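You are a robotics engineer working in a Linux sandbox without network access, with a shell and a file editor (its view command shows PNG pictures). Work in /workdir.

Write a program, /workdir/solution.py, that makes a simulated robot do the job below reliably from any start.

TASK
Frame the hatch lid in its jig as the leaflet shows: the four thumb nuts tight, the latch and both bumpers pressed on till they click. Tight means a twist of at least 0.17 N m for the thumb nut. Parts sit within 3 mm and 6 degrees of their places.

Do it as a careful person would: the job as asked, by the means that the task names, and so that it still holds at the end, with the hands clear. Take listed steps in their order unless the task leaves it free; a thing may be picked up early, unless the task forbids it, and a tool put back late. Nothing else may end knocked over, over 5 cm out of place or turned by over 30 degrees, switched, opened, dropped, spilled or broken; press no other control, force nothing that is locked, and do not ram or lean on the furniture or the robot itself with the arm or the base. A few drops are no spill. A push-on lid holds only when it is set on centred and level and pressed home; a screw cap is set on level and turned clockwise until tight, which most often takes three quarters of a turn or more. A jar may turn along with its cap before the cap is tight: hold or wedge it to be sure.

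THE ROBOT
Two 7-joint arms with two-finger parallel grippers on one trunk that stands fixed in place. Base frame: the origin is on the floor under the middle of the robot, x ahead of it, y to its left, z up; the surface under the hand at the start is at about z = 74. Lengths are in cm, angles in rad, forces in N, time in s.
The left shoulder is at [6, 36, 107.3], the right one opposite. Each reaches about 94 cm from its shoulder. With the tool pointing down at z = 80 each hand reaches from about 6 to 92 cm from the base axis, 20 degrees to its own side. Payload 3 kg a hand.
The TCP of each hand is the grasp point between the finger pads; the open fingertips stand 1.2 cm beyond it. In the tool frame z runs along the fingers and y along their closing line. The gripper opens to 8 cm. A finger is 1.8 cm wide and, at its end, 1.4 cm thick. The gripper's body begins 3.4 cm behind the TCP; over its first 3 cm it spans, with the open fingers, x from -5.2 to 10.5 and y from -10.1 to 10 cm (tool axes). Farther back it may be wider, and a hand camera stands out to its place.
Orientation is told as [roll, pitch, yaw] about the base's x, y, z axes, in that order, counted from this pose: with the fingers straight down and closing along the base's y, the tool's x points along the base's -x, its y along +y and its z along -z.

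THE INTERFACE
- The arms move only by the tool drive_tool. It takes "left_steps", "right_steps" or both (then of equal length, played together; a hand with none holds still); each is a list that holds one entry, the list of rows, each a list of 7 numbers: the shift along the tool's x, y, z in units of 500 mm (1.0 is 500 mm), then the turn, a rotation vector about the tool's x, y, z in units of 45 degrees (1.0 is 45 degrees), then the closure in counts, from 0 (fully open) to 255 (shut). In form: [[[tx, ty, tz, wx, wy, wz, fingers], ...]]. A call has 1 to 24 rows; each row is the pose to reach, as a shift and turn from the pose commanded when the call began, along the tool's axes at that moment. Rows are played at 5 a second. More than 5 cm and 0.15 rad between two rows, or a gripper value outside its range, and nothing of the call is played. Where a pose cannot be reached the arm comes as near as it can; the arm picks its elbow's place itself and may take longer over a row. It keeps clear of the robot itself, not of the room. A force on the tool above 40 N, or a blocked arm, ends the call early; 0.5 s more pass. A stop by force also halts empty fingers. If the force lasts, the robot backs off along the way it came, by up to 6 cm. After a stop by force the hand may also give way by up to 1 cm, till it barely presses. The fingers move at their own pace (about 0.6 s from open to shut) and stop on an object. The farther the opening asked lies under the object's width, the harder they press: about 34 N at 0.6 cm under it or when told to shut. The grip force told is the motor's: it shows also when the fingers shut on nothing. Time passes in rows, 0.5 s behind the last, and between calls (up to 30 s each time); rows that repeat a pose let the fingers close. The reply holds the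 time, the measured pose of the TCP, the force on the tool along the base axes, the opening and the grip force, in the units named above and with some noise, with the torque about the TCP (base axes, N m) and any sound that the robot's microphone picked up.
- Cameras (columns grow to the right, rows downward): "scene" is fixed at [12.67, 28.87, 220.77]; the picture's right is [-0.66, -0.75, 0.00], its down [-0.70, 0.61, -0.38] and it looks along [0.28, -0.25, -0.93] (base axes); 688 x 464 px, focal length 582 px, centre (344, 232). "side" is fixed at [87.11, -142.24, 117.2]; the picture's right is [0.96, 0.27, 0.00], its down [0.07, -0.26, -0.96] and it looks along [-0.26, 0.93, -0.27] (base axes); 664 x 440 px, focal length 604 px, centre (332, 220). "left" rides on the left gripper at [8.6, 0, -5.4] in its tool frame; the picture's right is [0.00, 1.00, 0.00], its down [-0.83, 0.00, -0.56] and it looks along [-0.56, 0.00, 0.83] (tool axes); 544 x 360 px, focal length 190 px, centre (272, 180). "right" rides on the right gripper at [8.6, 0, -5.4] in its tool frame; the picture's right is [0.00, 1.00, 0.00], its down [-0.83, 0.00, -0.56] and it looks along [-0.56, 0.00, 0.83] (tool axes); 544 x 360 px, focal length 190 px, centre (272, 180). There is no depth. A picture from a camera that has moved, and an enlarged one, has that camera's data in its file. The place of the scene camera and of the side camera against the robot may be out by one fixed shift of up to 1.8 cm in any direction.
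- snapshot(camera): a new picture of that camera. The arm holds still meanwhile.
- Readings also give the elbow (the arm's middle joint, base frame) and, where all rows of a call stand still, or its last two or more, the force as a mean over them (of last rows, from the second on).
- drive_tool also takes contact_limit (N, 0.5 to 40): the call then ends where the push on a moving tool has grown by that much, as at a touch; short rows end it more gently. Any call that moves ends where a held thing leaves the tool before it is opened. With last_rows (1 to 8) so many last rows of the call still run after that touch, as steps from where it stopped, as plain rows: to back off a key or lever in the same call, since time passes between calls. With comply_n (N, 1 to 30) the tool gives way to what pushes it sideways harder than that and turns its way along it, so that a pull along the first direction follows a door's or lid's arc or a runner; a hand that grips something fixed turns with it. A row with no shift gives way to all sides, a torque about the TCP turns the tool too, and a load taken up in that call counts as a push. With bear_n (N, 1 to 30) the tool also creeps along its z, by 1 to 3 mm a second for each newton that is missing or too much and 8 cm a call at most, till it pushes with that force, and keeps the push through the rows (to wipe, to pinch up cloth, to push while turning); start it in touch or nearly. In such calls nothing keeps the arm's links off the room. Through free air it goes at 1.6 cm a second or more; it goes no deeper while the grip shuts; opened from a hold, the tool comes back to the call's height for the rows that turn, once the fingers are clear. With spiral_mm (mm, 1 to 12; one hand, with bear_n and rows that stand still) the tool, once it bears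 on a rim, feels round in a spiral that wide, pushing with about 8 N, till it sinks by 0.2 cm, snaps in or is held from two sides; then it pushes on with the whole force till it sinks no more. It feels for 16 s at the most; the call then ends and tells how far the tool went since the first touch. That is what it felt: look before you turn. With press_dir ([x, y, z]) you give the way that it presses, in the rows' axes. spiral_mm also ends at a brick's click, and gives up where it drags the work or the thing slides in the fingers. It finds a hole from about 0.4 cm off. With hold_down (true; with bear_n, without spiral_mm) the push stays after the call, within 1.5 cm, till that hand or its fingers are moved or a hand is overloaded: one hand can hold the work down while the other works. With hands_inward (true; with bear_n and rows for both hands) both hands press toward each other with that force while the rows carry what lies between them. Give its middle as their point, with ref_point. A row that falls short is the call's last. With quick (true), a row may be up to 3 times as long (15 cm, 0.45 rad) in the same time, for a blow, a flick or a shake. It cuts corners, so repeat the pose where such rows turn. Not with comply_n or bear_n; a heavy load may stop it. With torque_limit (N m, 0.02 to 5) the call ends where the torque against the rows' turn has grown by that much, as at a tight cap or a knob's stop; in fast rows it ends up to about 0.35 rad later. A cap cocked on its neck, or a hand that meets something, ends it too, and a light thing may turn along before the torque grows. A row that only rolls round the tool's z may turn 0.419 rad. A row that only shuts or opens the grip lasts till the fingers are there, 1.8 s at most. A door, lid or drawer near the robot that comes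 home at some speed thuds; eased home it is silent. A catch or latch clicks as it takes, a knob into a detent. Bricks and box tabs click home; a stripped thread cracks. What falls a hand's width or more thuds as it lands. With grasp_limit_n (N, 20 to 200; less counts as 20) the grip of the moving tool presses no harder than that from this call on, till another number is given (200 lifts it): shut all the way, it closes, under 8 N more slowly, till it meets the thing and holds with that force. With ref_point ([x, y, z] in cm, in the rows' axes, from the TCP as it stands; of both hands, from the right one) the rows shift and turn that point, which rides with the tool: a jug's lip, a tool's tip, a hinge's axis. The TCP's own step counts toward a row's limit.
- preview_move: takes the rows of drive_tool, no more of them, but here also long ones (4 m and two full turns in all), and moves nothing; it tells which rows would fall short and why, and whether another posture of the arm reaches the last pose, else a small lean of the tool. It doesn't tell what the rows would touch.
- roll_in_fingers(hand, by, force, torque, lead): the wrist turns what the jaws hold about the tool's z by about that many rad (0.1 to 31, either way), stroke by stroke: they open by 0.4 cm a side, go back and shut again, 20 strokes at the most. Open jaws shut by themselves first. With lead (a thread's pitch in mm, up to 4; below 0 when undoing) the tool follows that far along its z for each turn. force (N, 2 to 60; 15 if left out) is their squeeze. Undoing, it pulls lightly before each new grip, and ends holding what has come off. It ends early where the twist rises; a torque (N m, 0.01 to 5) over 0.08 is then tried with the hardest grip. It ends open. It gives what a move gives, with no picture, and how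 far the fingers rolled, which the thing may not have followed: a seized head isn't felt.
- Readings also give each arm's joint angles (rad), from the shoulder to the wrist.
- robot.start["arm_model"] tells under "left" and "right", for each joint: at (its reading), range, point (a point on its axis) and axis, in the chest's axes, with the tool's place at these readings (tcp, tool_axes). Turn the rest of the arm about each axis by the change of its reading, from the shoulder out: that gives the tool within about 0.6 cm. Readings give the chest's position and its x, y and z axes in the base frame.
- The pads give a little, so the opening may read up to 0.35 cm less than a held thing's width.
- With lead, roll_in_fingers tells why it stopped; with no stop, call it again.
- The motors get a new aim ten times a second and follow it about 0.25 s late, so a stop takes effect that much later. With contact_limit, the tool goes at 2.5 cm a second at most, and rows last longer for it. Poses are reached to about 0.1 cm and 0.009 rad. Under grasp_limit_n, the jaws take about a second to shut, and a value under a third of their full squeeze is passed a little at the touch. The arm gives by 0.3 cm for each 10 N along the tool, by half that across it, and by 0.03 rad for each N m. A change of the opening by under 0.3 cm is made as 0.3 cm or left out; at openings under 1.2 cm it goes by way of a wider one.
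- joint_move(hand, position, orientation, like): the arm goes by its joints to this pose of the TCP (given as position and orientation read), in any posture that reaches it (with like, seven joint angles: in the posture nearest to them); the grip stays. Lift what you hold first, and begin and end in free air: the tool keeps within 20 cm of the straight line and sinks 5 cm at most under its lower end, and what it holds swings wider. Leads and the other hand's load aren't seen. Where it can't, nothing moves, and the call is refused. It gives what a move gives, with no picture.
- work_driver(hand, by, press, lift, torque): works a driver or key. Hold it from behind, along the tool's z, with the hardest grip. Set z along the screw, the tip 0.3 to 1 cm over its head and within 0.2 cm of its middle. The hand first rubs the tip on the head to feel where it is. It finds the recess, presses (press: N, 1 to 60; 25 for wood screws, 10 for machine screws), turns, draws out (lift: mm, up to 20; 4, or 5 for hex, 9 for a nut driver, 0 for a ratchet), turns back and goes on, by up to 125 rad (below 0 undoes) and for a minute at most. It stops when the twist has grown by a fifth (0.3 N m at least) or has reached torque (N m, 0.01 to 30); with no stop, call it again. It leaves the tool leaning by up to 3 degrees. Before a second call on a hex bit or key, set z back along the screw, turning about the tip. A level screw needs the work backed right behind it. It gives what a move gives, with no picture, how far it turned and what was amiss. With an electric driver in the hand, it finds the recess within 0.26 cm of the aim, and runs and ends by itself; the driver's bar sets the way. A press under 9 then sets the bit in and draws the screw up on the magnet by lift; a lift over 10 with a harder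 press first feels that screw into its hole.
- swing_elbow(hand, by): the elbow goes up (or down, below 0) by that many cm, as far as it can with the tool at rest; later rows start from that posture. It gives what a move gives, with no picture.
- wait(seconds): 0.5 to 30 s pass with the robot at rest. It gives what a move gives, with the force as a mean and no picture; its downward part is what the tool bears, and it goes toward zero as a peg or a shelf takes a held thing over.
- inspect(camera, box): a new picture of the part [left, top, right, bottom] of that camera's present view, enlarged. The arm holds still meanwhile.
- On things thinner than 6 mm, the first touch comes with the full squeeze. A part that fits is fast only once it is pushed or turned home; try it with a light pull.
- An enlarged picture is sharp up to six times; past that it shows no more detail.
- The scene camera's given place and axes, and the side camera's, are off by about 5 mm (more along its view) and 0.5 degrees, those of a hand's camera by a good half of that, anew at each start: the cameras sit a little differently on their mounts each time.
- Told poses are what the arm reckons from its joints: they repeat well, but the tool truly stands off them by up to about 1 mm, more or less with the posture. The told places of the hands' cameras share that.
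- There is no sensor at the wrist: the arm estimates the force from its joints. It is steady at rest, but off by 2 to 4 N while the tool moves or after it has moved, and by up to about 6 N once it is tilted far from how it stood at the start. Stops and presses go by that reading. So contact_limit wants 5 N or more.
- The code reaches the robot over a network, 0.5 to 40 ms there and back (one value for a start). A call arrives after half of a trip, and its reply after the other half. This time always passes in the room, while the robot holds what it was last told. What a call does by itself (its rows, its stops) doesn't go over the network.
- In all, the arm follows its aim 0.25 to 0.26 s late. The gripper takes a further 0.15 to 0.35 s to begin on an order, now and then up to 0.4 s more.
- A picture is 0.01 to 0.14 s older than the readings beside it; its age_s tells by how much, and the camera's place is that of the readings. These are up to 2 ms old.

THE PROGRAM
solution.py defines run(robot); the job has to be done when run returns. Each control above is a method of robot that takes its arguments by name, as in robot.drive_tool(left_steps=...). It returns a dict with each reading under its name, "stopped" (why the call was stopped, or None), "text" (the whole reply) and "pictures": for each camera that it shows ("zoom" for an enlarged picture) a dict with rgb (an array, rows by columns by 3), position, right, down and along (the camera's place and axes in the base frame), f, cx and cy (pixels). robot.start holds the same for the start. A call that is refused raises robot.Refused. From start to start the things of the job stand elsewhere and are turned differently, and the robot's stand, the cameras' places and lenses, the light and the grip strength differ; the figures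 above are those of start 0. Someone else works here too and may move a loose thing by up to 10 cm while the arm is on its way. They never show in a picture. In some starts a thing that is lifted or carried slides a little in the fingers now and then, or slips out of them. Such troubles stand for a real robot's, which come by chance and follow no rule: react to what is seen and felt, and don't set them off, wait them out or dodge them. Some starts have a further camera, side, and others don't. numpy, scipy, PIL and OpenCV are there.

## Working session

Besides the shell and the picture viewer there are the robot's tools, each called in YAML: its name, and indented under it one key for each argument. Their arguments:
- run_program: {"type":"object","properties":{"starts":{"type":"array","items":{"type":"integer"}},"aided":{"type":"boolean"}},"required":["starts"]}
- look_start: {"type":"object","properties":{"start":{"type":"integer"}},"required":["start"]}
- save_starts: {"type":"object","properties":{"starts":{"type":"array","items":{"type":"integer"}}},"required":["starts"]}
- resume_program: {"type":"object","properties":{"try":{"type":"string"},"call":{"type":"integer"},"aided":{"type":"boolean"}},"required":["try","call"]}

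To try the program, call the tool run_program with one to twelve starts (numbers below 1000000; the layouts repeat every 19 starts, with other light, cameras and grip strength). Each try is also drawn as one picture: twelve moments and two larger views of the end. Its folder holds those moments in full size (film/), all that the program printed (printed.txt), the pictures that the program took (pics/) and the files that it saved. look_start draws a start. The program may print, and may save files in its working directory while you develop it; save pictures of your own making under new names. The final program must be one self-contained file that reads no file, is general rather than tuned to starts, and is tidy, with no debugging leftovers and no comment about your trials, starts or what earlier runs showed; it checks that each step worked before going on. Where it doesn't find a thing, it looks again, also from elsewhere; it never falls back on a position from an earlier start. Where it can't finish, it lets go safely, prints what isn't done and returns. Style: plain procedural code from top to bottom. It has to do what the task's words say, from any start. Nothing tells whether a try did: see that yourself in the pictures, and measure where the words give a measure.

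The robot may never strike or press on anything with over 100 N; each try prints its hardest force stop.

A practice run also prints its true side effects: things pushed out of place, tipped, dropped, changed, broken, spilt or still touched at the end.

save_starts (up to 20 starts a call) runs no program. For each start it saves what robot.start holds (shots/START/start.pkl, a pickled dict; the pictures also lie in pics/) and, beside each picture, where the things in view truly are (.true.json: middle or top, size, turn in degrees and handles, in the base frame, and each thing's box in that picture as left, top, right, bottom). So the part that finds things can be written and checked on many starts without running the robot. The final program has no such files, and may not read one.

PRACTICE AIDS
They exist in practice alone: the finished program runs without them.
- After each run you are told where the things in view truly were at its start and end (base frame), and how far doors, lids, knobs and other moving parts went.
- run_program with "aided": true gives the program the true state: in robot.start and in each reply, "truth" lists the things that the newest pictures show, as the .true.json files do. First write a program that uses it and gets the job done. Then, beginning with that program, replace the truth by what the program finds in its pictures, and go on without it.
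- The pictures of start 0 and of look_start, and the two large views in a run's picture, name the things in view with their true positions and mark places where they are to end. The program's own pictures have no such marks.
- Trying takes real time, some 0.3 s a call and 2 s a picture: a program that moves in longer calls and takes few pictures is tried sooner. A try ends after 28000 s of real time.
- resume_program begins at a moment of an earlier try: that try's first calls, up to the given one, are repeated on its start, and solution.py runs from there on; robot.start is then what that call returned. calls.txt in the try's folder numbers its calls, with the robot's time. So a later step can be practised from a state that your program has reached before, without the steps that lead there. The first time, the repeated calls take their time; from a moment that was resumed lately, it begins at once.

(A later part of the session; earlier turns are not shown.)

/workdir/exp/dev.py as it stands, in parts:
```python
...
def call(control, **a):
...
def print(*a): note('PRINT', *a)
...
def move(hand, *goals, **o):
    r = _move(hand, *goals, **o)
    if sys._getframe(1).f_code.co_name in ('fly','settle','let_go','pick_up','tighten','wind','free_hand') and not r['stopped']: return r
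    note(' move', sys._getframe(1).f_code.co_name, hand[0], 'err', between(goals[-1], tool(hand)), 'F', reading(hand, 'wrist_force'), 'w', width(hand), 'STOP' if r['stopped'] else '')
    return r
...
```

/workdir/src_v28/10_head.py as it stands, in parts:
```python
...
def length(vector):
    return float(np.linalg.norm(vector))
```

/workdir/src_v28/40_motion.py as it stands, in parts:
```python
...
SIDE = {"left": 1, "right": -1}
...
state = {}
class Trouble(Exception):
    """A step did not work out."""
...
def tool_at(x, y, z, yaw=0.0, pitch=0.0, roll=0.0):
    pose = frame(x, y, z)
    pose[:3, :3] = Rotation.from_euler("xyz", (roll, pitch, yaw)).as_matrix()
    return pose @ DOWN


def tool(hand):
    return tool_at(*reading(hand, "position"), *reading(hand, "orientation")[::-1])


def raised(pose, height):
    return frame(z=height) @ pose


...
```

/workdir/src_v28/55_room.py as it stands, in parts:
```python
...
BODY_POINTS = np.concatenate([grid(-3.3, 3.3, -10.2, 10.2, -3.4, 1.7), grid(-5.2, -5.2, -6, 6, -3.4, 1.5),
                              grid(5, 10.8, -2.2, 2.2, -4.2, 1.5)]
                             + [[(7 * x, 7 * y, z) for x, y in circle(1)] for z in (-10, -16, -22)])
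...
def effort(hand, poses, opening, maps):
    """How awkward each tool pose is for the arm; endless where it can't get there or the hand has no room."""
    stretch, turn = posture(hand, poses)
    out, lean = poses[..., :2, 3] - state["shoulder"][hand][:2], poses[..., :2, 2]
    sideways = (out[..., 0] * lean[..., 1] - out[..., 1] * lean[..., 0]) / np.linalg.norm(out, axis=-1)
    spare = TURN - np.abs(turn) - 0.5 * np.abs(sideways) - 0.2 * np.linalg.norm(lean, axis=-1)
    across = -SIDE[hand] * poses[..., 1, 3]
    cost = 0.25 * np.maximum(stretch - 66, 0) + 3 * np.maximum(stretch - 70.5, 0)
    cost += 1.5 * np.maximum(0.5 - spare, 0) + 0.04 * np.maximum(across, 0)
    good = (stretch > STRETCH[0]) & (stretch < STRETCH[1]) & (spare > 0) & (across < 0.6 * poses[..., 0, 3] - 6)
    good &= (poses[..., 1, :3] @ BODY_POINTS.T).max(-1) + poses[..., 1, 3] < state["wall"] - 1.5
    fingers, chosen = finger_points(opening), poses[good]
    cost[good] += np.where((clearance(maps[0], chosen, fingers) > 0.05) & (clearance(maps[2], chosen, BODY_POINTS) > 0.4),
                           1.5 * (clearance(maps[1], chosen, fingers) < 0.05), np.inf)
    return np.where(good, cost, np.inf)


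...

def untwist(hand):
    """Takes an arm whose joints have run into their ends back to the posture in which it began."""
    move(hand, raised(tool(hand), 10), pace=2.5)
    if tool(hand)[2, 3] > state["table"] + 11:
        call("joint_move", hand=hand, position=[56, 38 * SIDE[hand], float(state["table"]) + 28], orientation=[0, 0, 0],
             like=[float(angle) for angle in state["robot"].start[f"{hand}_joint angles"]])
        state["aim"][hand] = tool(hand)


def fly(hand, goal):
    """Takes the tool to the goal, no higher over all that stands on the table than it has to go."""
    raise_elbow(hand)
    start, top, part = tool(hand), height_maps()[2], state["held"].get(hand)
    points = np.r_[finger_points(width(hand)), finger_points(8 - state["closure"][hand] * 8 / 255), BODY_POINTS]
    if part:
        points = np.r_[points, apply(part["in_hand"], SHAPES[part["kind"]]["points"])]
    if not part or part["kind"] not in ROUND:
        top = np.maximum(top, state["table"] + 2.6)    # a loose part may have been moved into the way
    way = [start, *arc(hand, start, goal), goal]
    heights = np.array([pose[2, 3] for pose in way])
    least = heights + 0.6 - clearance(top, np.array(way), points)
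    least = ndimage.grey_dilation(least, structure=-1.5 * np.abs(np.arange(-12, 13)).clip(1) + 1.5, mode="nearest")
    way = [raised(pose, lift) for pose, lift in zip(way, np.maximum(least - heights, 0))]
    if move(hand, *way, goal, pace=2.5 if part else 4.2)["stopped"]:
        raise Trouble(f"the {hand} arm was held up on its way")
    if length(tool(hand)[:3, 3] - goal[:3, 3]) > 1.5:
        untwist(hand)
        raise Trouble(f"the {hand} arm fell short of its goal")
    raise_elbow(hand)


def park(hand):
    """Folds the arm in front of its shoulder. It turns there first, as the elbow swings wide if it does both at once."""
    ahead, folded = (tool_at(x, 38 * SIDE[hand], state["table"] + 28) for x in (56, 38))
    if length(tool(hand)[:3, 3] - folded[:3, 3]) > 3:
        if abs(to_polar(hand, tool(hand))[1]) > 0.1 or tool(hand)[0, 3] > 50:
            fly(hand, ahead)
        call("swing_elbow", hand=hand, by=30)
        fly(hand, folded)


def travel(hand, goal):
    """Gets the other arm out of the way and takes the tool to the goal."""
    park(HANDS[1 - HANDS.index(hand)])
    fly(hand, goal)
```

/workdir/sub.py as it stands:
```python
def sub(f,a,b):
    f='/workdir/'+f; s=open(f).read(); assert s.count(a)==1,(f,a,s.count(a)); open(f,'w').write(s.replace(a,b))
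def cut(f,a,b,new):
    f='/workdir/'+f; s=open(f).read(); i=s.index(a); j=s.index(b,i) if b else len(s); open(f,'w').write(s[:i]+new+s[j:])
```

```bash
cd /workdir && cat exp/dev.py && cat exp/drop.py && cat tl.sh && for d in runs/022* runs/029* runs/030*; do echo $d $(grep -c leant $d/log.txt) $(grep -c ELBOW $d/log.txt); done
```

```text
# ================= development hooks
import pickle, time, sys, traceback, builtins, warnings; warnings.filterwarnings("ignore", "Gimbal")
_T0 = time.time(); _N = [0]; _K = [0]
def note(*a):
    with open('log.txt', 'a') as f: builtins.print(f'[{_N[0]} {time.time()-_T0:.0f}s]', *[np.round(x, 3).tolist() if isinstance(x, (np.ndarray, float, np.floating)) else x for x in a], file=f)
def p6(P): return np.r_[P[:3, 3], Rotation.from_matrix(P[:3, :3]).as_euler('xyz')]
_call = call
def call(control, **a):
    _N[0] += 1
    r = _call(control, **a)
    if 'left_elbow' in r and r['left_elbow'][1] > 43.5: note('ELBOW', r['left_elbow'], r['left_position'])
    extra = {k: v for k, v in r.items() if not k.startswith(('left', 'right', 'chest', 'stop', 'truth', 'hardest', 'head')) and k not in ('stopped', 'text', 't', 'pictures')}
    if control in ('inspect', 'snapshot'):
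        pass
    elif r.get('stopped') or extra or 'bear_n' in a or control not in ('drive_tool', 'swing_elbow'):
        h = a.get('hand') or ('left' if 'left_steps' in a else 'right')
        note('CALL', control, {k: v for k, v in a.items() if 'steps' not in k and k != 'press_dir'}, str(r.get('stopped')).replace('stopped in ', '').replace('the force on the tool changed by as much as was asked', 'CONTACT').split('; the commanded')[0][:110], extra, 't', r['t'], r[h + '_position'], 'F', r[h + '_wrist_force'], 'w', r[h + '_gripper_width'])
    return r
def overlay(view, shape, pose, things=()):
    im = view['rgb'].copy(); e = find_edges(view, shape, pose, 0.15, things)
    if e:
        for p, w in zip(e['pixel'], match(e, np.zeros(6), 0.025)[1]):
            cv2.circle(im, (int((p[0]-.5)*16), int((p[1]-.5)*16)), 12, (0, 255, 0) if w > 0.4 else (255, 0, 0), -1, cv2.LINE_AA, 4)
    return im
_fit = fit
def fit(shape, pose, views, search, free, things=()):
    out = _fit(shape, pose, views, search, free, things); who = sys._getframe(1).f_code.co_name
    if who == '<listcomp>': who = sys._getframe(2).f_code.co_name
    if who == 'fit_flat': who = sys._getframe(2 if sys._getframe(1).f_code.co_name == 'fit_flat' else 3).f_code.co_name
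    if who not in ('find_parts', 'fit_lying', 'reconcile') and views:
        _K[0] += 1; name = f'f{_N[0]:04d}_{_K[0]}_{who}'
        note('fit', name, 'd', between(pose, out[0]), 'q', round(out[1], 2), out[2], len(views))
        ims = [overlay(v, shape, out[0], things) for v in views[:6]]; c = min(len(ims), 2 if len(ims) < 5 else 3)
        ims += [ims[0] * 0] * (-len(ims) % c)
        cv2.imwrite(name + '.jpg', np.vstack([np.hstack(ims[i:i + c]) for i in range(0, len(ims), c)])[..., ::-1])
    return out
import builtins
def print(*a): note('PRINT', *a)
def checkpoint(tag=''):
    pickle.dump({k: v for k, v in state.items() if k not in ('robot',)}, open(f'state{_N[0]:04d}.pkl', 'wb'))
def restore(robot, path):
    state.update(pickle.load(open(path, 'rb')), robot=robot); _N[0] = int(path[-8:-4]); state.setdefault('aim', {h: tool(h) for h in HANDS})
_move = move
def move(hand, *goals, **o):
    r = _move(hand, *goals, **o)
    if sys._getframe(1).f_code.co_name in ('fly','settle','let_go','pick_up','tighten','wind','free_hand') and not r['stopped']: return r
    note(' move', sys._getframe(1).f_code.co_name, hand[0], 'err', between(goals[-1], tool(hand)), 'F', reading(hand, 'wrist_force'), 'w', width(hand), 'STOP' if r['stopped'] else '')
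    return r
_settle = settle
def settle(hand, goal, points, tol):
    n = _N[0]; m = _settle(hand, goal, points, tol)
    if tol < .1: note(' settle', m, _N[0] - n)
    return m
_plan_carry = plan_carry
def plan_carry(parts, slots):
    checkpoint(parts[0]['kind'])
    out = _plan_carry(parts, slots)
    if out:
        part, hand, grip, held, goal, slot = out
        note('PLAN', part['kind'], hand, p6(part['pose'])[[0, 1, 5]].round(1), 'grip', p6(grip).round(2), 'to', p6(goal)[[0, 1, 5]].round(1), slot is not None)
    return out
def _logged(name):
    f = globals()[name]
    def g(part):
        out = f(part)
        if out or name != 'plan_roll': note('PLAN', name, part['kind'], p6(part['pose']).round(2), out and out[0], out and (p6(out[1][0]).round(2), p6(out[1][-1])[:3].round(1)) if name != 'plan_righting' else out and p6(out[1] @ out[2]).round(2))
        return out
    globals()[name] = g
for _n in ('plan_rake', 'plan_roll', 'plan_righting'): _logged(_n)
_best_lying = best_lying
def best_lying(part, sights, guesses):
    pose, share = _best_lying(part, sights, guesses)
    note('PRINT hunt', part['kind'], p6(part['pose'])[:3].round(1), '->', p6(pose).round(2), round(share, 2))
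    return pose, share
_identify = identify
def identify(part, sights):
    pickle.dump((part, [[{k: v for k, v in w.items() if k != 'tones'} for w in s] for s in sights], {k: v for k, v in state.items() if k != 'robot'}), open(f'lost{_N[0]:04d}.pkl', 'wb'))
    before = list(state['parts']); out = _identify(part, sights); tag = lambda ps: [(p['kind'], p6(p['pose'])[:2].round().tolist()) for p in ps]
    far = lambda p, qs: p is not part and not any(q['kind'] == p['kind'] and length(q['pose'][:2, 3] - p['pose'][:2, 3]) < .7 for q in qs)
    gone, new = [p for p in before if far(p, state['parts'])], [p for p in state['parts'] if far(p, before)]
    if gone or new or out and part.get('aside'): note('PRINT', *['aside'] * bool(part.get('aside')), *(['gone', tag(gone)] if gone else []), *(['new', tag(new)] if new else []))
    return out
_survey = survey
def survey(hand):
    _survey(hand)
    if hand == 'right': note('PRINT surveyed', 'wall', state['wall'] - state['lid'][1, 3], {k: [round(p['share'], 2) for p in loose(k)] for k, s in STEPS if len(loose(k)) != len(s)})
_finish = finish
def finish():
    checkpoint('end'); _finish()
    builtins.print(sum(len(open_slots(s)) for k, s in STEPS), 'left')


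# ================= stress test: let parts go on their way
_play = play; _RNG = [None]; _DROPPED = {}
def play(hand, poses, **options):
    part = state['held'].get(hand); names = [sys._getframe(i).f_code.co_name for i in (1, 2, 4, 5)]
    if _RNG[0] is None: _RNG[0] = np.random.default_rng(int(state['lens']['left']['f'] * 1000 + state['lens']['right']['f'] * 77777))
    R = _RNG[0]
    if part and names[2] == 'travel' and names[3] == 'thread_on' and len(poses) > 6 and KINDS.get(part['kind'], 0) > part.get('drops', 0) and _DROPPED.get(part['kind'], 0) < 2 * KINDS[part['kind']] + 1:
        part['drops'] = part.get('drops', 0) + 1; _DROPPED[part['kind']] = _DROPPED.get(part['kind'], 0) + 1
        n = len(poses); k = int(R.integers(1, n - 2) if R.random() < 0.4 else R.integers(max(n - 9, 1), n - 2))
        _play(hand, poses[:k]); state['held'].pop(hand); choose_opening(hand, width(hand) + 0.7)
        _play(hand, poses[k:k + 3]); set_fingers(hand, 0)
        part['pose'] = tool(hand) @ part['in_hand']
        raise Slip(f"DROP {part['kind']}")
    return _play(hand, poses, **options)
KINDS = {'long tube': 1, 'rib': 1, 'gusset': 1, 'nut': 1, 'bumper': 2}
def tighten(hand, home):
    let_go(hand, PICK_ROOM); return True
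_check_fitted = check_fitted
def check_fitted(hand, part, seat, slot):
    return tick_off(part, slot) if part['kind'] == 'nut' else _check_fitted(hand, part, seat, slot)
def retighten(part, seat): return 'right'
_do_step = do_step
def do_step(kind, slots):
    try: _do_step(kind, slots)
    except Trouble as t: note('PRINT GAVE UP', t); state.update(setbacks=0, lost_at={})
#!/bin/bash
# usage: tl.sh RUN [maxchars] [from call] : compact timeline
grep -E "PRINT|PLAN" runs/$1/log.txt | awk -v n=${3:-0} '{k=substr($1,2)+0; if (k>=n) print}' | sed 's/PRINT //; s/ [0-9]*s\]/]/; s/hunt \([a-z ]*\)\[[^]]*\] ->/H/; s/PLAN plan_\([a-z]*\).*\(left\|right\).*/P:\1/; s/PLAN plan_\([a-z]*\).*None.*/P:no \1/; s/PLAN .* grip /C/' | grep -v surveyed | cut -c1-80 | tr '\n' '|' | cut -c1-${2:-1500}; echo
runs/022_start58 0 0
runs/022_start59 0 0
runs/022_start60 0 0
runs/022_start62 0 0
runs/022_start63 0 0
runs/022_start64 0 0
runs/022_start67 0 0
runs/022_start68 0 0
runs/022_start69 0 0
runs/022_start70 0 0
runs/022_start71 0 0
runs/022_start72 0 0
runs/029_start103 0 1
runs/029_start104 0 4
runs/029_start105 0 3
runs/029_start92 0 30
runs/029_start93 0 6
runs/029_start94 0 1
runs/029_start95 0 1
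runs/029_start99 0 4
runs/030_start73 0 66
runs/030_start74 0 43
runs/030_start75 0 2
runs/030_start84 0 0
runs/030_start85 0 5
runs/030_start86 1 20
```

```bash
cd /workdir && python3 -c "
import pickle,numpy as np
s=pickle.load(open('shots/0/start.pkl','rb'))
np.set_printoptions(precision=3,suppress=True)
for h in ('left','right'):
    m=s['arm_model'][h]
    for k,v in m.items(): print(h,k,np.array(v).tolist() if not isinstance(v,str) else v)
print([k for k in s])
"; grep -n -B12 -A2 leant runs/030_start86/log.txt | cut -c1-230 | head -40
```

```text
left at [0.44349, 0.00925, 0.08255, 2.25689, -0.0007, 0.87528, 0.52691]
left range [[-2.86234, 2.86234], [-1.72788, 1.72788], [-2.86234, 2.86234], [0.10472, 3.03687], [-2.86234, 2.86234], [-0.57596, 3.12414], [-3.64774, 2.07694]]
left point [[6.0, 36.0, 0.0], [6.0, 36.0, 0.0], [6.26, 35.88, 31.6], [13.4, 31.73, 31.52], [43.46, 14.26, 13.26], [43.46, 14.26, 13.26], [51.07, 9.83, 2.56]]
left axis [[0.0, 0.0, -1.0], [0.4291, 0.9032, 0.0], [-0.0083, 0.0039, -1.0], [0.5022, 0.8648, -0.0008], [-0.6638, 0.386, 0.6406], [0.5026, 0.8645, -0.0002], [-0.0001, 0.0003, 1.0]]
left slides [False, False, False, False, False, False, False]
left tcp [51.07, 9.83, -7.44]
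left tool_axes [[-1.0, -0.0003, -0.0001], [-0.0003, 1.0, -0.0003], [0.0001, -0.0003, -1.0]]
right at [0.05131, -0.48189, 0.07034, 2.81923, 0.04573, 0.80495, 0.08221]
right range [[-2.86234, 2.86234], [-1.72788, 1.72788], [-2.86234, 2.86234], [0.10472, 3.03687], [-2.86234, 2.86234], [-0.57596, 3.12414], [-3.64774, 2.07694]]
right point [[6.0, -36.0, 0.0], [6.0, -36.0, 0.0], [-8.63, -36.75, 28.0], [-1.37, -35.8, 31.82], [31.85, -32.69, 11.1], [31.85, -32.69, 11.1], [40.61, -31.96, 0.39]]
right axis [[0.0, 0.0, 1.0], [-0.0513, 0.9987, 0.0], [-0.4628, -0.0238, 0.8861], [-0.1133, 0.993, -0.0325], [0.7175, 0.0591, -0.694], [-0.0817, 0.9967, 0.0004], [-0.0012, 0.0003, -1.0]]
right slides [False, False, False, False, False, False, False]
right tcp [40.6, -31.96, -9.61]
right tool_axes [[-1.0, 0.0003, 0.0012], [0.0003, 1.0, 0.0003], [-0.0012, 0.0003, -1.0]]
['stopped', 'text', 't', 'left_position', 'left_orientation', 'left_wrist_force', 'left_ft_torque', 'left_gripper_width', 'left_finger_force', 'left_joint angles', 'left_elbow', 'right_position', 'right_orientation', 'right_wrist_force', 'right_ft_torque', 'right_gripper_width', 'right_finger_force', 'right_joint angles', 'right_elbow', 'chest position', 'chest axes', 'pictures', 'arm_model']
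1-[8 4s] fit f0008_1_find_lid d [0.071, 0.179, 0.256, 0.0, -0.0, 0.004] q 0.69 1423 4
2-[38 23s] fit f0038_2_find_leaflet d [-0.0, -0.179, -0.0, -0.0, -0.0, 0.0] q 0.29 165 4
3-[56 94s] ELBOW [-6.69, 47.98, 134.89] [38.47, 38.07, 101.85]
4:[56 94s] CALL drive_tool {} row 6 (left hand): the arm was blocked {'the left forearm leant on something, up to 23 N': ''} t 65.4 [38.47, 38.07, 101.85] F [0.6, 0.5, 2.7] w 8.0
5-[56 94s]  move fly l err [-0.47, 0.07, 0.143, -0.004, -0.01, 0.002] F [0.6, 0.5, 2.7] w 8.0 STOP
6-[56 94s] PRINT the left arm was held up on its way
```

```bash
cd /workdir && for d in runs/029* runs/030*; do echo $d $(python3 - <<E
import pickle,glob
s=pickle.load(open(sorted(glob.glob('$d/state*.pkl'))[-1],'rb')); print('wall',s['wall'])
E
); grep ELBOW $d/log.txt | sed 's/[][,]//g' | sort -k5 -n -r | awk '{printf "%s:(%d,%d,%d)@(%d,%d,%d) ",$1,$4,$5,$6,$7,$8,$9}' | cut -c1-330; echo; done
```

```text
runs/029_start103 wall 62.75
45:(1,43,138)@(40,35,105) 

runs/029_start104 wall 72.75
255:(24,45,132)@(56,42,79) 297:(-7,44,135)@(38,37,101) 260:(28,43,130)@(56,42,75) 259:(28,43,130)@(56,42,75) 

runs/029_start105 wall 57.75
56:(-7,47,135)@(37,38,101) 913:(-7,45,135)@(38,38,102) 251:(-7,44,135)@(38,37,102) 

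runs/029_start92 wall 67.75
546:(24,52,127)@(56,58,75) 545:(24,52,127)@(56,58,75) 547:(24,52,128)@(56,58,76) 544:(23,51,129)@(56,58,78) 542:(22,51,130)@(56,58,80) 541:(22,51,130)@(56,58,80) 477:(26,50,128)@(69,56,87) 478:(25,49,129)@(68,56,89) 540:(24,49,131)@(57,57,82) 550:(26,49,129)@(56,58,76) 479:(25,48,130)@(68,56,89) 484:(26,46,130)@(68,56,89) 503:(2

runs/029_start93 wall 77.75
101:(28,45,129)@(54,62,76) 412:(34,44,120)@(74,53,76) 411:(34,44,120)@(74,53,75) 410:(34,44,120)@(74,53,75) 409:(34,44,121)@(74,53,78) 407:(33,44,122)@(74,53,80) 

runs/029_start94 wall 63.0
56:(-7,46,135)@(38,37,101) 

runs/029_start95 wall 57.75
55:(-7,45,135)@(38,38,101) 

runs/029_start99 wall 62.75
56:(-7,44,135)@(37,38,101) 205:(26,44,131)@(50,50,75) 204:(26,44,131)@(50,50,75) 206:(25,43,132)@(50,50,76) 

runs/030_start73 wall 67.75
747:(28,49,126)@(61,58,75) 746:(30,49,124)@(65,57,75) 745:(29,49,126)@(65,57,77) 744:(29,49,126)@(65,57,77) 742:(28,49,127)@(65,57,79) 748:(25,48,130)@(60,56,79) 895:(29,48,126)@(63,60,75) 881:(23,47,132)@(62,58,88) 876:(23,47,132)@(61,58,88) 790:(31,47,123)@(66,59,75) 741:(28,47,127)@(65,56,81) 832:(30,47,126)@(62,59,75) 831:(3

runs/030_start74 wall 77.75
1214:(20,59,124)@(47,32,75) 1213:(20,59,124)@(47,32,75) 1215:(17,59,127)@(47,32,80) 1572:(24,50,129)@(47,32,75) 1571:(24,50,129)@(47,32,75) 1212:(21,50,132)@(47,32,79) 1211:(21,50,132)@(47,32,79) 1216:(20,49,133)@(47,32,80) 1573:(21,48,133)@(47,32,80) 1208:(29,48,126)@(44,25,76) 1566:(24,48,131)@(48,33,76) 1209:(28,48,127)@(44,2

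runs/030_start75 wall 62.75
785:(-7,46,135)@(38,37,102) 57:(-7,45,135)@(37,38,102) 

runs/030_start84 wall 62.75

runs/030_start85 wall 72.75
315:(-7,47,135)@(38,38,102) 1252:(-7,45,135)@(37,38,101) 801:(-7,44,135)@(37,38,101) 57:(-7,43,136)@(38,37,101) 744:(33,43,123)@(68,57,75) 

runs/030_start86 wall 57.75
95:(-6,48,134)@(38,38,101) 94:(-6,48,134)@(38,38,101) 93:(-6,48,134)@(38,38,101) 92:(-6,48,134)@(38,38,101) 87:(-6,48,134)@(38,38,101) 82:(-6,48,134)@(38,38,101) 81:(-6,48,134)@(38,38,101) 76:(-6,48,134)@(38,38,101) 71:(-6,48,134)@(38,38,101) 70:(-6,48,134)@(38,38,101) 67:(-6,48,134)@(38,38,101) 62:(-6,48,134)@(38,38,101) 57:(-6
```

```bash
cd /workdir && head -c 1500 runs/030_start86/calls.txt; echo; sed -n 50,58p runs/030_start86/calls.txt | cut -c1-300; ls runs/030_start86 | grep -v jpg | head -30; ls runs/030_start86/pics | head -5
```

```text
1 1.6 s drive_tool
2 2.4 s swing_elbow
3 4.3 s drive_tool
4 6.2 s drive_tool
5 6.2 s inspect
6 6.3 s inspect
7 6.3 s inspect
8 6.3 s inspect
9 8.7 s drive_tool
10 8.7 s inspect
11 8.8 s inspect
12 8.8 s inspect
13 8.8 s inspect
14 11.8 s drive_tool
15 11.8 s inspect
16 11.8 s inspect
17 11.9 s inspect
18 11.9 s inspect
19 14.8 s drive_tool
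20 14.9 s inspect
21 14.9 s inspect
22 17.4 s drive_tool
23 17.5 s inspect
24 17.5 s inspect
25 17.6 s inspect
26 17.6 s inspect
27 19.9 s drive_tool
28 21.3 s swing_elbow
29 21.4 s inspect
30 21.4 s inspect
31 21.4 s inspect
32 21.4 s inspect
33 28.5 s drive_tool
34 30.1 s drive_tool
35 30.1 s inspect
36 30.2 s inspect
37 30.2 s inspect
38 30.2 s inspect
39 37.7 s drive_tool
40 37.7 s inspect
41 37.8 s inspect
42 37.8 s inspect
43 37.8 s inspect
44 42.7 s drive_tool
45 42.7 s inspect
46 42.7 s inspect
47 42.8 s inspect
48 42.8 s inspect
49 49.8 s drive_tool
50 49.8 s inspect
51 49.8 s inspect
52 49.9 s inspect
53 49.9 s inspect
54 62.6 s drive_tool
55 63.5 s swing_elbow
56 65.4 s drive_tool
57 68.4 s drive_tool
58 68.4 s inspect
59 68.4 s inspect
60 68.5 s inspect
61 68.5 s inspect
62 71.4 s drive_tool
63 71.5 s inspect
64 71.5 s inspect
65 71.5 s inspect
66 71.6 s inspect
67 74.5 s drive_tool
68 74.5 s inspect
69 74.6 s inspect
70 77.3 s drive_tool
71 78.8 s swing_elbow
72 78.8 s inspect
73 78.9 s inspect
74 78.9 s inspect
75 78.9 s inspect
76 81.5 s drive_tool
77 81.5 s inspect
78 81.5 s inspect
79 81.6 s inspect
80 81.6 s inspect
81 88.
50 49.8 s inspect
51 49.8 s inspect
52 49.9 s inspect
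53 49.9 s inspect
54 62.6 s drive_tool
55 63.5 s swing_elbow
56 65.4 s drive_tool
57 68.4 s drive_tool
58 68.4 s inspect
calls.txt
film
film.png
log.txt
lost0134.pkl
lost0292.pkl
lost0321.pkl
lost0350.pkl
lost0365.pkl
lost0387.pkl
lost0446.pkl
lost0468.pkl
lost0490.pkl
lost0512.pkl
lost0534.pkl
lost0556.pkl
lost0578.pkl
lost0643.pkl
lost0708.pkl
lost0833.pkl
lost0863.pkl
lost0954.pkl
lost0997.pkl
lost1025.pkl
lost1055.pkl
lost1099.pkl
lost1180.pkl
lost1241.pkl
lost1270.pkl
lost1330.pkl
000_left.json
000_left.png
000_right.json
000_right.png
000_scene.json
```

```bash
cd /workdir && python3 - <<'E'
from sub import *
sub('src/55_room.py','''    good &= (poses[..., 1, :3] @ BODY_POINTS.T).max(-1) + poses[..., 1, 3] < state["wall"] - 1.5
''','''    swing = 60 * np.maximum(-lean[..., 1] - 0.45, 0)    # of the elbow, with a hand that leans far toward the wall
    good &= (poses[..., 1, :3] @ BODY_POINTS.T).max(-1) + poses[..., 1, 3] + swing < state["wall"] - 1.5
''')
cut('src/55_room.py','def untwist(hand):','def fly(','''def straighten(hand, x):
    """Takes the tool ahead of its shoulder by the joints, so that the arm ends in an upright plane."""
    reply = call("joint_move", hand=hand, position=[x, 37 * SIDE[hand], float(state["table"]) + 28], orientation=[0, 0, 0],
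                 like=[0, (x - 56) / 32, 0, 2.6, 0, 0.8, 0])
    state["aim"][hand] = tool(hand)
    if reply["stopped"]:
        raise Trouble(f"the {hand} arm was held up on its way")


''')
sub('src/55_room.py','''        untwist(hand)
''','''        move(hand, raised(tool(hand), 10), pace=2.5)
        if tool(hand)[2, 3] > state["table"] + 11:
            straighten(hand, 56)
''')
cut('src/55_room.py','def park(hand):','def travel(','''def park(hand):
    """Folds the arm in front of its shoulder."""
    if length(tool(hand)[:3, 3] - (38, 37 * SIDE[hand], state["table"] + 28)) > 3:
        fly(hand, tool_at(56, 37 * SIDE[hand], state["table"] + 28))
        straighten(hand, 38)


''')
E
cat sub.py; sed -n 75,130p src/55_room.py; cat t_rake.py; ./tl.sh 030_start73 2500 700
```

```text
def sub(f,a,b):
    f='/workdir/'+f; s=open(f).read(); assert s.count(a)==1,(f,a,s.count(a)); open(f,'w').write(s.replace(a,b))
def cut(f,a,b,new):
    f='/workdir/'+f; s=open(f).read(); i=s.index(a); j=s.index(b,i) if b else len(s); open(f,'w').write(s[:i]+new+s[j:])
    fingers, chosen = finger_points(opening), poses[good]
    cost[good] += np.where((clearance(maps[0], chosen, fingers) > 0.05) & (clearance(maps[2], chosen, BODY_POINTS) > 0.4),
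                           1.5 * (clearance(maps[1], chosen, fingers) < 0.05), np.inf)
    return np.where(good, cost, np.inf)


def raise_elbow(hand):
    """Swings the elbow back up if it has wandered to the side."""
    out, elbow = (reading(hand, name) - state["shoulder"][hand] for name in ("position", "elbow"))
    if abs(out[0] * elbow[1] - out[1] * elbow[0]) > 6 * length(out[:2]):
        call("swing_elbow", hand=hand, by=30)


def straighten(hand, x):
    """Takes the tool ahead of its shoulder by the joints, so that the arm ends in an upright plane."""
    reply = call("joint_move", hand=hand, position=[x, 37 * SIDE[hand], float(state["table"]) + 28], orientation=[0, 0, 0],
                 like=[0, (x - 56) / 32, 0, 2.6, 0, 0.8, 0])
    state["aim"][hand] = tool(hand)
    if reply["stopped"]:
        raise Trouble(f"the {hand} arm was held up on its way")


def fly(hand, goal):
    """Takes the tool to the goal, no higher over all that stands on the table than it has to go."""
    raise_elbow(hand)
    start, top, part = tool(hand), height_maps()[2], state["held"].get(hand)
    points = np.r_[finger_points(width(hand)), finger_points(8 - state["closure"][hand] * 8 / 255), BODY_POINTS]
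    if part:
        points = np.r_[points, apply(part["in_hand"], SHAPES[part["kind"]]["points"])]
    if not part or part["kind"] not in ROUND:
        top = np.maximum(top, state["table"] + 2.6)    # a loose part may have been moved into the way
    way = [start, *arc(hand, start, goal), goal]
    heights = np.array([pose[2, 3] for pose in way])
    least = heights + 0.6 - clearance(top, np.array(way), points)
    least = ndimage.grey_dilation(least, structure=-1.5 * np.abs(np.arange(-12, 13)).clip(1) + 1.5, mode="nearest")
    way = [raised(pose, lift) for pose, lift in zip(way, np.maximum(least - heights, 0))]
    if move(hand, *way, goal, pace=2.5 if part else 4.2)["stopped"]:
        raise Trouble(f"the {hand} arm was held up on its way")
    if length(tool(hand)[:3, 3] - goal[:3, 3]) > 1.5:
        move(hand, raised(tool(hand), 10), pace=2.5)
        if tool(hand)[2, 3] > state["table"] + 11:
            straighten(hand, 56)
        raise Trouble(f"the {hand} arm fell short of its goal")
    raise_elbow(hand)


def park(hand):
    """Folds the arm in front of its shoulder."""
    if length(tool(hand)[:3, 3] - (38, 37 * SIDE[hand], state["table"] + 28)) > 3:
        fly(hand, tool_at(56, 37 * SIDE[hand], state["table"] + 28))
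        straighten(hand, 38)


def travel(hand, goal):
    """Gets the other arm out of the way and takes the tool to the goal."""
    park(HANDS[1 - HANDS.index(hand)])
from off import *
for run,n in [a.split(':') for a in sys.argv[1:]]:
    load_state(run,int(n)); state['setbacks']=0
    part=loose('rib')[0]; t=time.time(); h,s=plan_rake(part)
    L=state['leaflet']
    print(run,part['pose'][:2,3].round(1),round(heading(part['pose']),2),'leaflet',L[:2,3].round(1),round(heading(L),2),h,s[0][:3,3].round(1),s[-1][:3,3].round(1),s[0][:3,2].round(2),s[0][:3,0].round(2),round(time.time()-t,1))
    top=height_maps()[0]; im=np.uint8(np.clip((top-74)*80,0,255)); im=cv2.cvtColor(im,cv2.COLOR_GRAY2RGB)
    for k,col in((0,(0,255,0)),(-1,(255,0,0))):
        p=apply(s[k],finger_points(0)); p=p[p[:,2]<75.3]; im[cells(p)]=col
    i,j=cells(part['pose'][:2,3]); Image.fromarray(im[i-60:i+60,j-80:j+80][::-1,::-1]).resize((640,480),0).save(f'/tmp/rake_{run}.png')
[715] H [70.0, 57.63, 73.95, -0.0, -0.01, 1.12] 1.03|[715] P:rake|[740] H [63.76, 59.52, 73.94, 0.0, -0.0, 0.94] 1.05|[740] P:rake|[764] H [63.74, 59.51, 73.94, 0.0, -0.0, 0.94] 1.06|[764] P:rake|[785] H [63.75, 59.51, 73.95, 0.0, -0.0, 0.94] 1.06|[785] P:rake|[806] H [64.4, 60.85, 73.85, 0.0, -0.01, 1.14] 1.06|[806] P:rake|[827] H [64.4, 60.81, 73.92, 0.0, -0.0, 1.14] 1.07|[827] P:rake|[848] H [64.42, 60.85, 73.86, 0.0, -0.01, 1.14] 1.07|[848] P:rake|[869] H [61.53, 61.24, 73.89, 0.0, -0.01, 0.91] 1.05|[869] P:rake|[890] H [61.52, 61.27, 73.86, 0.01, -0.0, 0.91] 1.03|[890] P:rake|[896] no hand gets round the place|[896] no hand gets round the place|[896] no hand gets round the place|[896] no hand gets round the place|[896] no hand gets round the place|[896] no hand gets round the place|[896] no hand gets round the place|[896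] no hand gets round the place|[896] no hand gets round the place|[896] no hand gets round the place|[896] GAVE UP the gusset took too many tries|[896] C[0.0, 0.0, 1.85, 3.14, 0.0, -2.75] to [57.1, -7.9, 0.4] True|[910] DROP nut|[927] H [72.28, -21.0, 74.03, -0.04, 0.0, -0.0] 0.67|[927] C[0.0, 0.0, 1.85, -3.14, 0.0, -2.36] to [57.1, -7.9, 0.0] True|[941] fitted: nut|[941] C[0.0, 0.0, 1.85, 3.14, 0.0, 2.75] to [74.9, -7.9, 2.7] True|[951] DROP nut|[970] H [65.96, -11.93, 74.05, 0.0, -0.03, -0.01] 0.68|[970] C[0.0, 0.0, 1.85, 3.14, 0.0, -0.79] to [74.9, -7.9, 0.0] True|[980] DROP nut|[997] H [67.52, -26.67, 75.11, 0.76, 1.54, 3.12] 0.72|[997] P:righting|[1026] H [63.06, -24.66, 74.03, 0.02, -0.01, -1.96] 0.75|[1026] C[0.0, 0.0, 1.85, 3.14, 0.0, 1.18] to [74.9, -7.9, -2.0] True|[1043] fitted: nut|[1043] C[0.0, 0.0, 1.85, 3.14, 0.0, 3.14] to [74.9, 17.9, -2.4] True|[1064] fitted: nut|[1064] C[0.0, 0.0, 1.85, -3.14, 0.0, -1.57] to [57.1, 17.9, -2.0] True|[1086] fitted: nut|[1086] C[-0.13, 0.0, 2.76, 3.14, 0.14, 3.14] to [60.2, 5.0, 0.0] True|[1094] the right arm was held up on its way|[1114] H [66.41, -15.58, 74.07, -0.02, 0.02, 0.78] 0.77|[1114] C[0.0, 0.0, 2.65, 3.14, 0.0, 3.14] to [60.2, 5.0, 0.0] True|[1137] fitted: latch|[1137] C[0.0, 0.0, 1.55, 3.14, 0.0, 2.75] to [57.1, 0.0, 0.8] True|[1147] DROP bumper|[1164] H [47.86, -16.37, 74.9, -2.84, 1.44, -1.82] 0.63|[1164] P:righting|[1193] H [50.28, -22.0, 74.1, 0.01, 0.01, 0.0] 0.79|[1193] C[0.0, 0.0, 1.55, -3.14, 0.0, -1.57] to [57.1, 0.0, -1.2] True|[1205] DROP bumper|[1223] H [51.72, -13.92, 74.05, 0.01, 0.0, 0.0] 0.85|[1223] C[0.0, 0.0, 1.55, 3.14, 0.0, 3.14] to [57.1, 0.0, 0.4] True|[
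```

View /workdir/runs/030_start73/pics/000_scene.png

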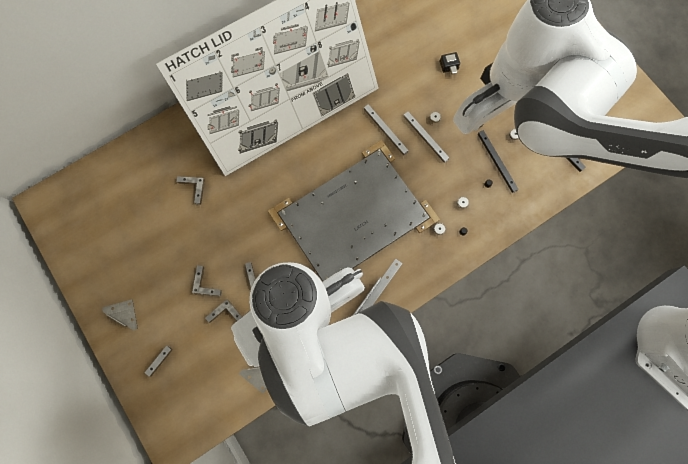

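```bash
cd /workdir && cat src/25_shapes.py && cat off.py && cat exp/tumble.py | head -40
```

```text
# ------------------------------------------------------------------ the parts and the lid
# A part's frame has its origin on its underside, at its middle or its corner hole.
# Some parts also have a "rough" model, which fits them however they have fallen.

TUBE = 1.27      # side of the square tube
PLATE = 0.25     # thickness of the hinge strip and the gussets
HOLE = 0.31      # radius of the drilled holes
LID_TOP = 0.9    # height of the lid's sheet over the table
CORNER_HOLES = [(0, 0), (3.6, 0), (0, 3.6)]


def tube_shape(size, hole_at):
    shape, outline = new_shape(), rectangle(-size / 2, size / 2, -TUBE / 2, TUBE / 2)
    add_prism(shape, outline, 0, TUBE)
    add_outline(shape, outline, TUBE)
    add_outline(shape, outline, 0, 0.5)
    for x, y in outline:
        add_line(shape, (x, y, 0), (x, y, TUBE))
    rough = dict(shape)
    for x in (-hole_at, hole_at):
        add_ring(shape, x, 0, TUBE, HOLE)
    return dict(shape, face=outline, face_z=TUBE, holes=[(-hole_at, 0), (hole_at, 0)], rough=rough)


def bracket_shape():
    shape, k, end = new_shape(), TUBE / 2, 6.0 - TUBE / 2
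    outline = [(-k, -k), (end, -k), (end, k), (k, k), (k, end), (-k, end)]
    add_prism(shape, rectangle(-k, end, -k, k), 0, TUBE)
    add_prism(shape, rectangle(-k, k, -k, end), 0, TUBE)
    add_outline(shape, outline, TUBE)
    add_outline(shape, outline, 0, 0.5)
    for x, y in CORNER_HOLES:
        add_ring(shape, x, y, TUBE, HOLE)
    for x, y in outline:
        add_line(shape, (x, y, 0), (x, y, TUBE))
    return dict(shape, face=outline, face_z=TUBE, holes=CORNER_HOLES)


def plate_shape(outline, holes, tab, tab_foot, tab_top):
    """A drilled plate with an upright tab: a gusset or the hinge."""
    shape = new_shape()
    add_prism(shape, outline, 0, PLATE)
    add_outline(shape, outline, PLATE, 0.3)
    for x, y in holes:
        add_ring(shape, x, y, PLATE, HOLE)
    add_prism(shape, tab, 0, tab_top)
    add_outline(shape, tab, tab_top, 0.4)
    for x, y in tab:
        add_line(shape, (x, y, tab_foot), (x, y, tab_top))
    return dict(shape, face=outline, face_z=PLATE, holes=holes)


def gusset_shape():
    tab = [((out - along) / 2 ** 0.5, (out + along) / 2 ** 0.5) for out, along in rectangle(4.05, 4.25, -2.5, 2.5)]
    outline = [(-0.8, -0.8), (5.8, -0.8), (5.8, 0.2), (0.2, 5.8), (-0.8, 5.8)]
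    return plate_shape(outline, CORNER_HOLES, tab, PLATE, 1.3)


def hinge_shape():
    holes = [(0, y) for y in (-12.9, -9.3, 9.3, 12.9)]
    shape = plate_shape(rectangle(-0.9, 0.9, -13.8, 13.8), holes, rectangle(0.95, 1.15, -8, 8), 0.6, 2.6)
    add_prism(shape, rectangle(0.8, 1.3, -8, 8), 0, 0.55)
    rough = dict(shape)
    add_outline(rough, shape["face"], 0, 0.3)
    return dict(shape, rough=rough)


def circle(radius):
    return [(radius * np.cos(t), radius * np.sin(t)) for t in np.arange(16) * PI / 8]


def nut_shape():
    shape = new_shape()
    add_post(shape, 0, 0, 0, 1.0, 0.6, 0.6)
    add_post(shape, 0, 0, 1.0, 1.66, 1.24, 1.24)
    for z, radius, count in ((0, HOLE, 20), (0, 0.6, 20), (1.0, 1.24, 24), (1.77, 1.11, 40), (1.77, HOLE, 24)):
        add_ring(shape, 0, 0, z, radius, count)
    return dict(shape, face=circle(1.2), face_z=1.77, holes=[(0, 0)])


def bumper_shape():
    shape = new_shape()
    for z0, z1, r0, r1 in ((0, 0.73, 0.845, 0.845), (0.73, 1.23, 0.845, 0.8), (1.23, 1.44, 0.8, 0.61)):
        add_post(shape, 0, 0, z0, z1, r0, r1)
    for z, radius, count in ((0, 0.845, 40), (0.73, 0.845, 20), (1.44, 0.61, 24)):
        add_ring(shape, 0, 0, z, radius, count)
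    return dict(shape, face=circle(0.88), face_z=0.7, holes=[(0, 0)])


def latch_shape():
    shape, base, cover = new_shape(), rectangle(-1.7, 1.7, -2, 2), rectangle(-1.63, 1.63, -1.93, 1.93)
    plate, tongue = rectangle(-0.6, 1.0, -1.1, 1.1), rectangle(-3.57, -1.75, -0.67, 0.67)
    for outline, z0, z1 in ((base, 0, 0.75), (cover, 0.75, 2.68), (plate, 2.68, 2.8), (tongue, 1.5, 2.24)):
        add_prism(shape, outline, z0, z1)
    for outline, z, step in ((base, 0, 0.2), (cover, 2.69, 0.4), (plate, 2.8, 0.12), (tongue, 2.24, 0.3)):
        add_outline(shape, outline, z, step)
    for x, y in base:
        add_line(shape, (x, y, 0), (x, y, 0.75), 0.2)
    rough = dict(shape)
    add_outline(rough, base, 0.75)
    add_outline(rough, tongue, 1.5)
    for x, y in cover:
        add_line(rough, (x, y, 0.9), (x, y, 2.5), 0.3)
    face = [(1.7, -2), (1.7, 2), (-1.7, 2), (-1.7, 0.7), (-3.6, 0.7), (-3.6, -0.7), (-1.7, -0.7), (-1.7, -2)]
    return dict(shape, face=face, face_z=2.0, holes=[(0, -1.1), (0, 1.1)], rough=rough)


def lid_shape():
    """The sheet with its pins; x points to the hinge side, and z counts from the sheet's top."""
    shape, outline = new_shape(), rectangle(-9.89, 9.89, -13.89, 13.89)
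    add_prism(shape, outline, -LID_TOP, 0)
    add_outline(shape, outline, 0, 0.3)
    pins = [(-5.8, y, 0.8) for y in (-1.1, 1.1)]
    for a, b in itertools.product((-1, 1), repeat=2):
        pins += [(8.9 * a, 12.9 * b, 2.58), (8.9 * a, 9.3 * b, 1.8), (5.3 * a, 12.9 * b, 1.8),
                 (8.9 * a, 5.0 * b, 2.0 if a < 0 else 1.15), (2.0 * a, 12.9 * b, 1.15), (6.0 * a, 4.5 * b, 1.15)]
    for x, y, top in pins:
        radius, tip = (0.295, 0.2) if top > 2.5 else (0.255, 0.122)
        add_post(shape, x, y, 0, top - 0.19, radius, radius)
        add_post(shape, x, y, top - 0.19, top, radius, tip)
        add_ring(shape, x, y, top, tip, 8)
        add_ring(shape, x, y, 0, radius, 10)
    return dict(shape, face=outline, face_z=0.0, pins=np.array(pins))


def jig_shape():
    """The wooden blocks round the lid's corners, in the lid's frame."""
    shape = new_shape()
    for a, b in itertools.product((-1, 1), repeat=2):
        add_prism(shape, rectangle(9.9 * a, 11.5 * a, 9.0 * b, 15.5 * b), -LID_TOP, 0.1)
        add_prism(shape, rectangle(5.0 * a, 11.5 * a, 13.9 * b, 15.5 * b), -LID_TOP, 0.1)
    return shape


def leaflet_shape():
    """The leaflet on its easel; the origin is the middle of its foot, and it leans back along x."""
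    shape, back, half, top = new_shape(), 15.5, 21.4, 27.3
    add_line(shape, (0, -half, 0.2), (0, half, 0.2), 0.5)
    for y in (-half, half):
        add_line(shape, (0, y, 0.2), (back, y, top), 0.3)
    for x in np.arange(0, back, 0.5):
        shape["corners"].append(np.array([(*at, (x + 0.5) * top / back) for at in rectangle(x, back + 3, -half, half)]))
    return shape


def hand_shape(opening):
    """The fingers and the front of the gripper's body, in the tool's frame."""
    shape = new_shape()
    for side in (-1, 1):
        tip = ((-0.02, 1.25), (1.45, 1.25), (-0.02, -1.0), (2.0, -1.0))
        shank = ((0.2, -0.8), (2.3, -0.2), (0.6, -3.6), (4.0, -3.6))
        for half, section in ((1.0, tip), (1.25, shank)):
            add_solid(shape, [(x, side * (opening / 2 + y), z) for x in (-half, half) for y, z in section])
    add_prism(shape, rectangle(-3, 3, -10, 10), -6, -3.3)
    return shape


LID, JIG, LEAFLET = lid_shape(), jig_shape(), leaflet_shape()
SHAPES = {"bracket": bracket_shape(), "short tube": tube_shape(6.9, 2.0), "long tube": tube_shape(14.9, 5.0),
          "rib": tube_shape(16.2, 6.0), "hinge": hinge_shape(), "gusset": gusset_shape(), "nut": nut_shape(),
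          "latch": latch_shape(), "bumper": bumper_shape()}
ROUGH = {kind: shape.get("rough", shape) for kind, shape in SHAPES.items()}
TUBES, ROUND = ("short tube", "long tube", "rib"), ("nut", "bumper")


def corners_of(kind):
    return np.concatenate(SHAPES[kind]["corners"])


def holes_of(kind):
    return np.array([(x, y, 0) for x, y in SHAPES[kind]["holes"]])


def on_ground(kind, turn):
    """The pose at which a part that is turned so just touches the plane z = 0."""
    return frame(z=-apply(turn, corners_of(kind))[:, 2].min()) @ turn
import pickle,glob,json,time,sys
for f in sorted(glob.glob('/workdir/src/*.py')): exec(compile(open(f).read(),f,'exec'))
from PIL import Image
from mont import mont
def survey_views(s):
    V=pickle.load(open(glob.glob(f'/workdir/runs/00[67]_start{s}/survey.pkl')[0],'rb'))
    H=hand_shape(8.0)
    for v in V: v['hand']=[(H,v['tool'])]
    return V
def truth(s):
    return json.load(open(f'/workdir/shots/{s}/pics/000_scene.true.json'))['things']
def draw(view,shape,pose,things=(),k=2,im=None):
    if im is None: im=cv2.resize(view['rgb'],None,fx=k,fy=k,interpolation=cv2.INTER_CUBIC)
    e=find_edges(view,shape,pose,0.15,things)
    if e:
        o,w,s=match(e,np.zeros(6),0.025)
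        for p,ww in zip(e['pixel'],w):
            cv2.circle(im,(int((p[0]*k-.5)*16),int((p[1]*k-.5)*16)),14,(0,255,0) if ww>0.4 else (255,0,0),-1,cv2.LINE_AA,4)
    return im
def load_state(run,n=None):
    f=sorted(glob.glob(f'/workdir/runs/{run}/state*.pkl'))[-1] if n is None else f'/workdir/runs/{run}/state{n:04d}.pkl'
    state.update(pickle.load(open(f,'rb')))
def pic_name(run,call):
    calls=[int(l.split()[0]) for l in open(f'/workdir/runs/{run}/calls.txt') if 'inspect' in l]
    names=sorted((f.split('/')[-1][:-9] for f in glob.glob(f'/workdir/runs/{run}/pics/*_zoom.png')),key=int)
    return dict(zip(calls[::-1],names[::-1]))[call]
def pic_view(run,name,hand,opening=8.0):
    if isinstance(name,int): name=pic_name(run,name)
    j=json.load(open(f'/workdir/runs/{run}/pics/{name}_zoom.json')); told=camera_pose(j)
    return dict(rgb=np.array(Image.open(f'/workdir/runs/{run}/pics/{name}_zoom.png').convert('RGB')),f=j['f'],centre=np.array([j['cx'],j['cy']]),camera=told@state['mount_error'][hand],hand=[(hand_shape(opening),told@inverse(state['mount'][hand]))])cat: exp/tumble.py: No such file or directory
```

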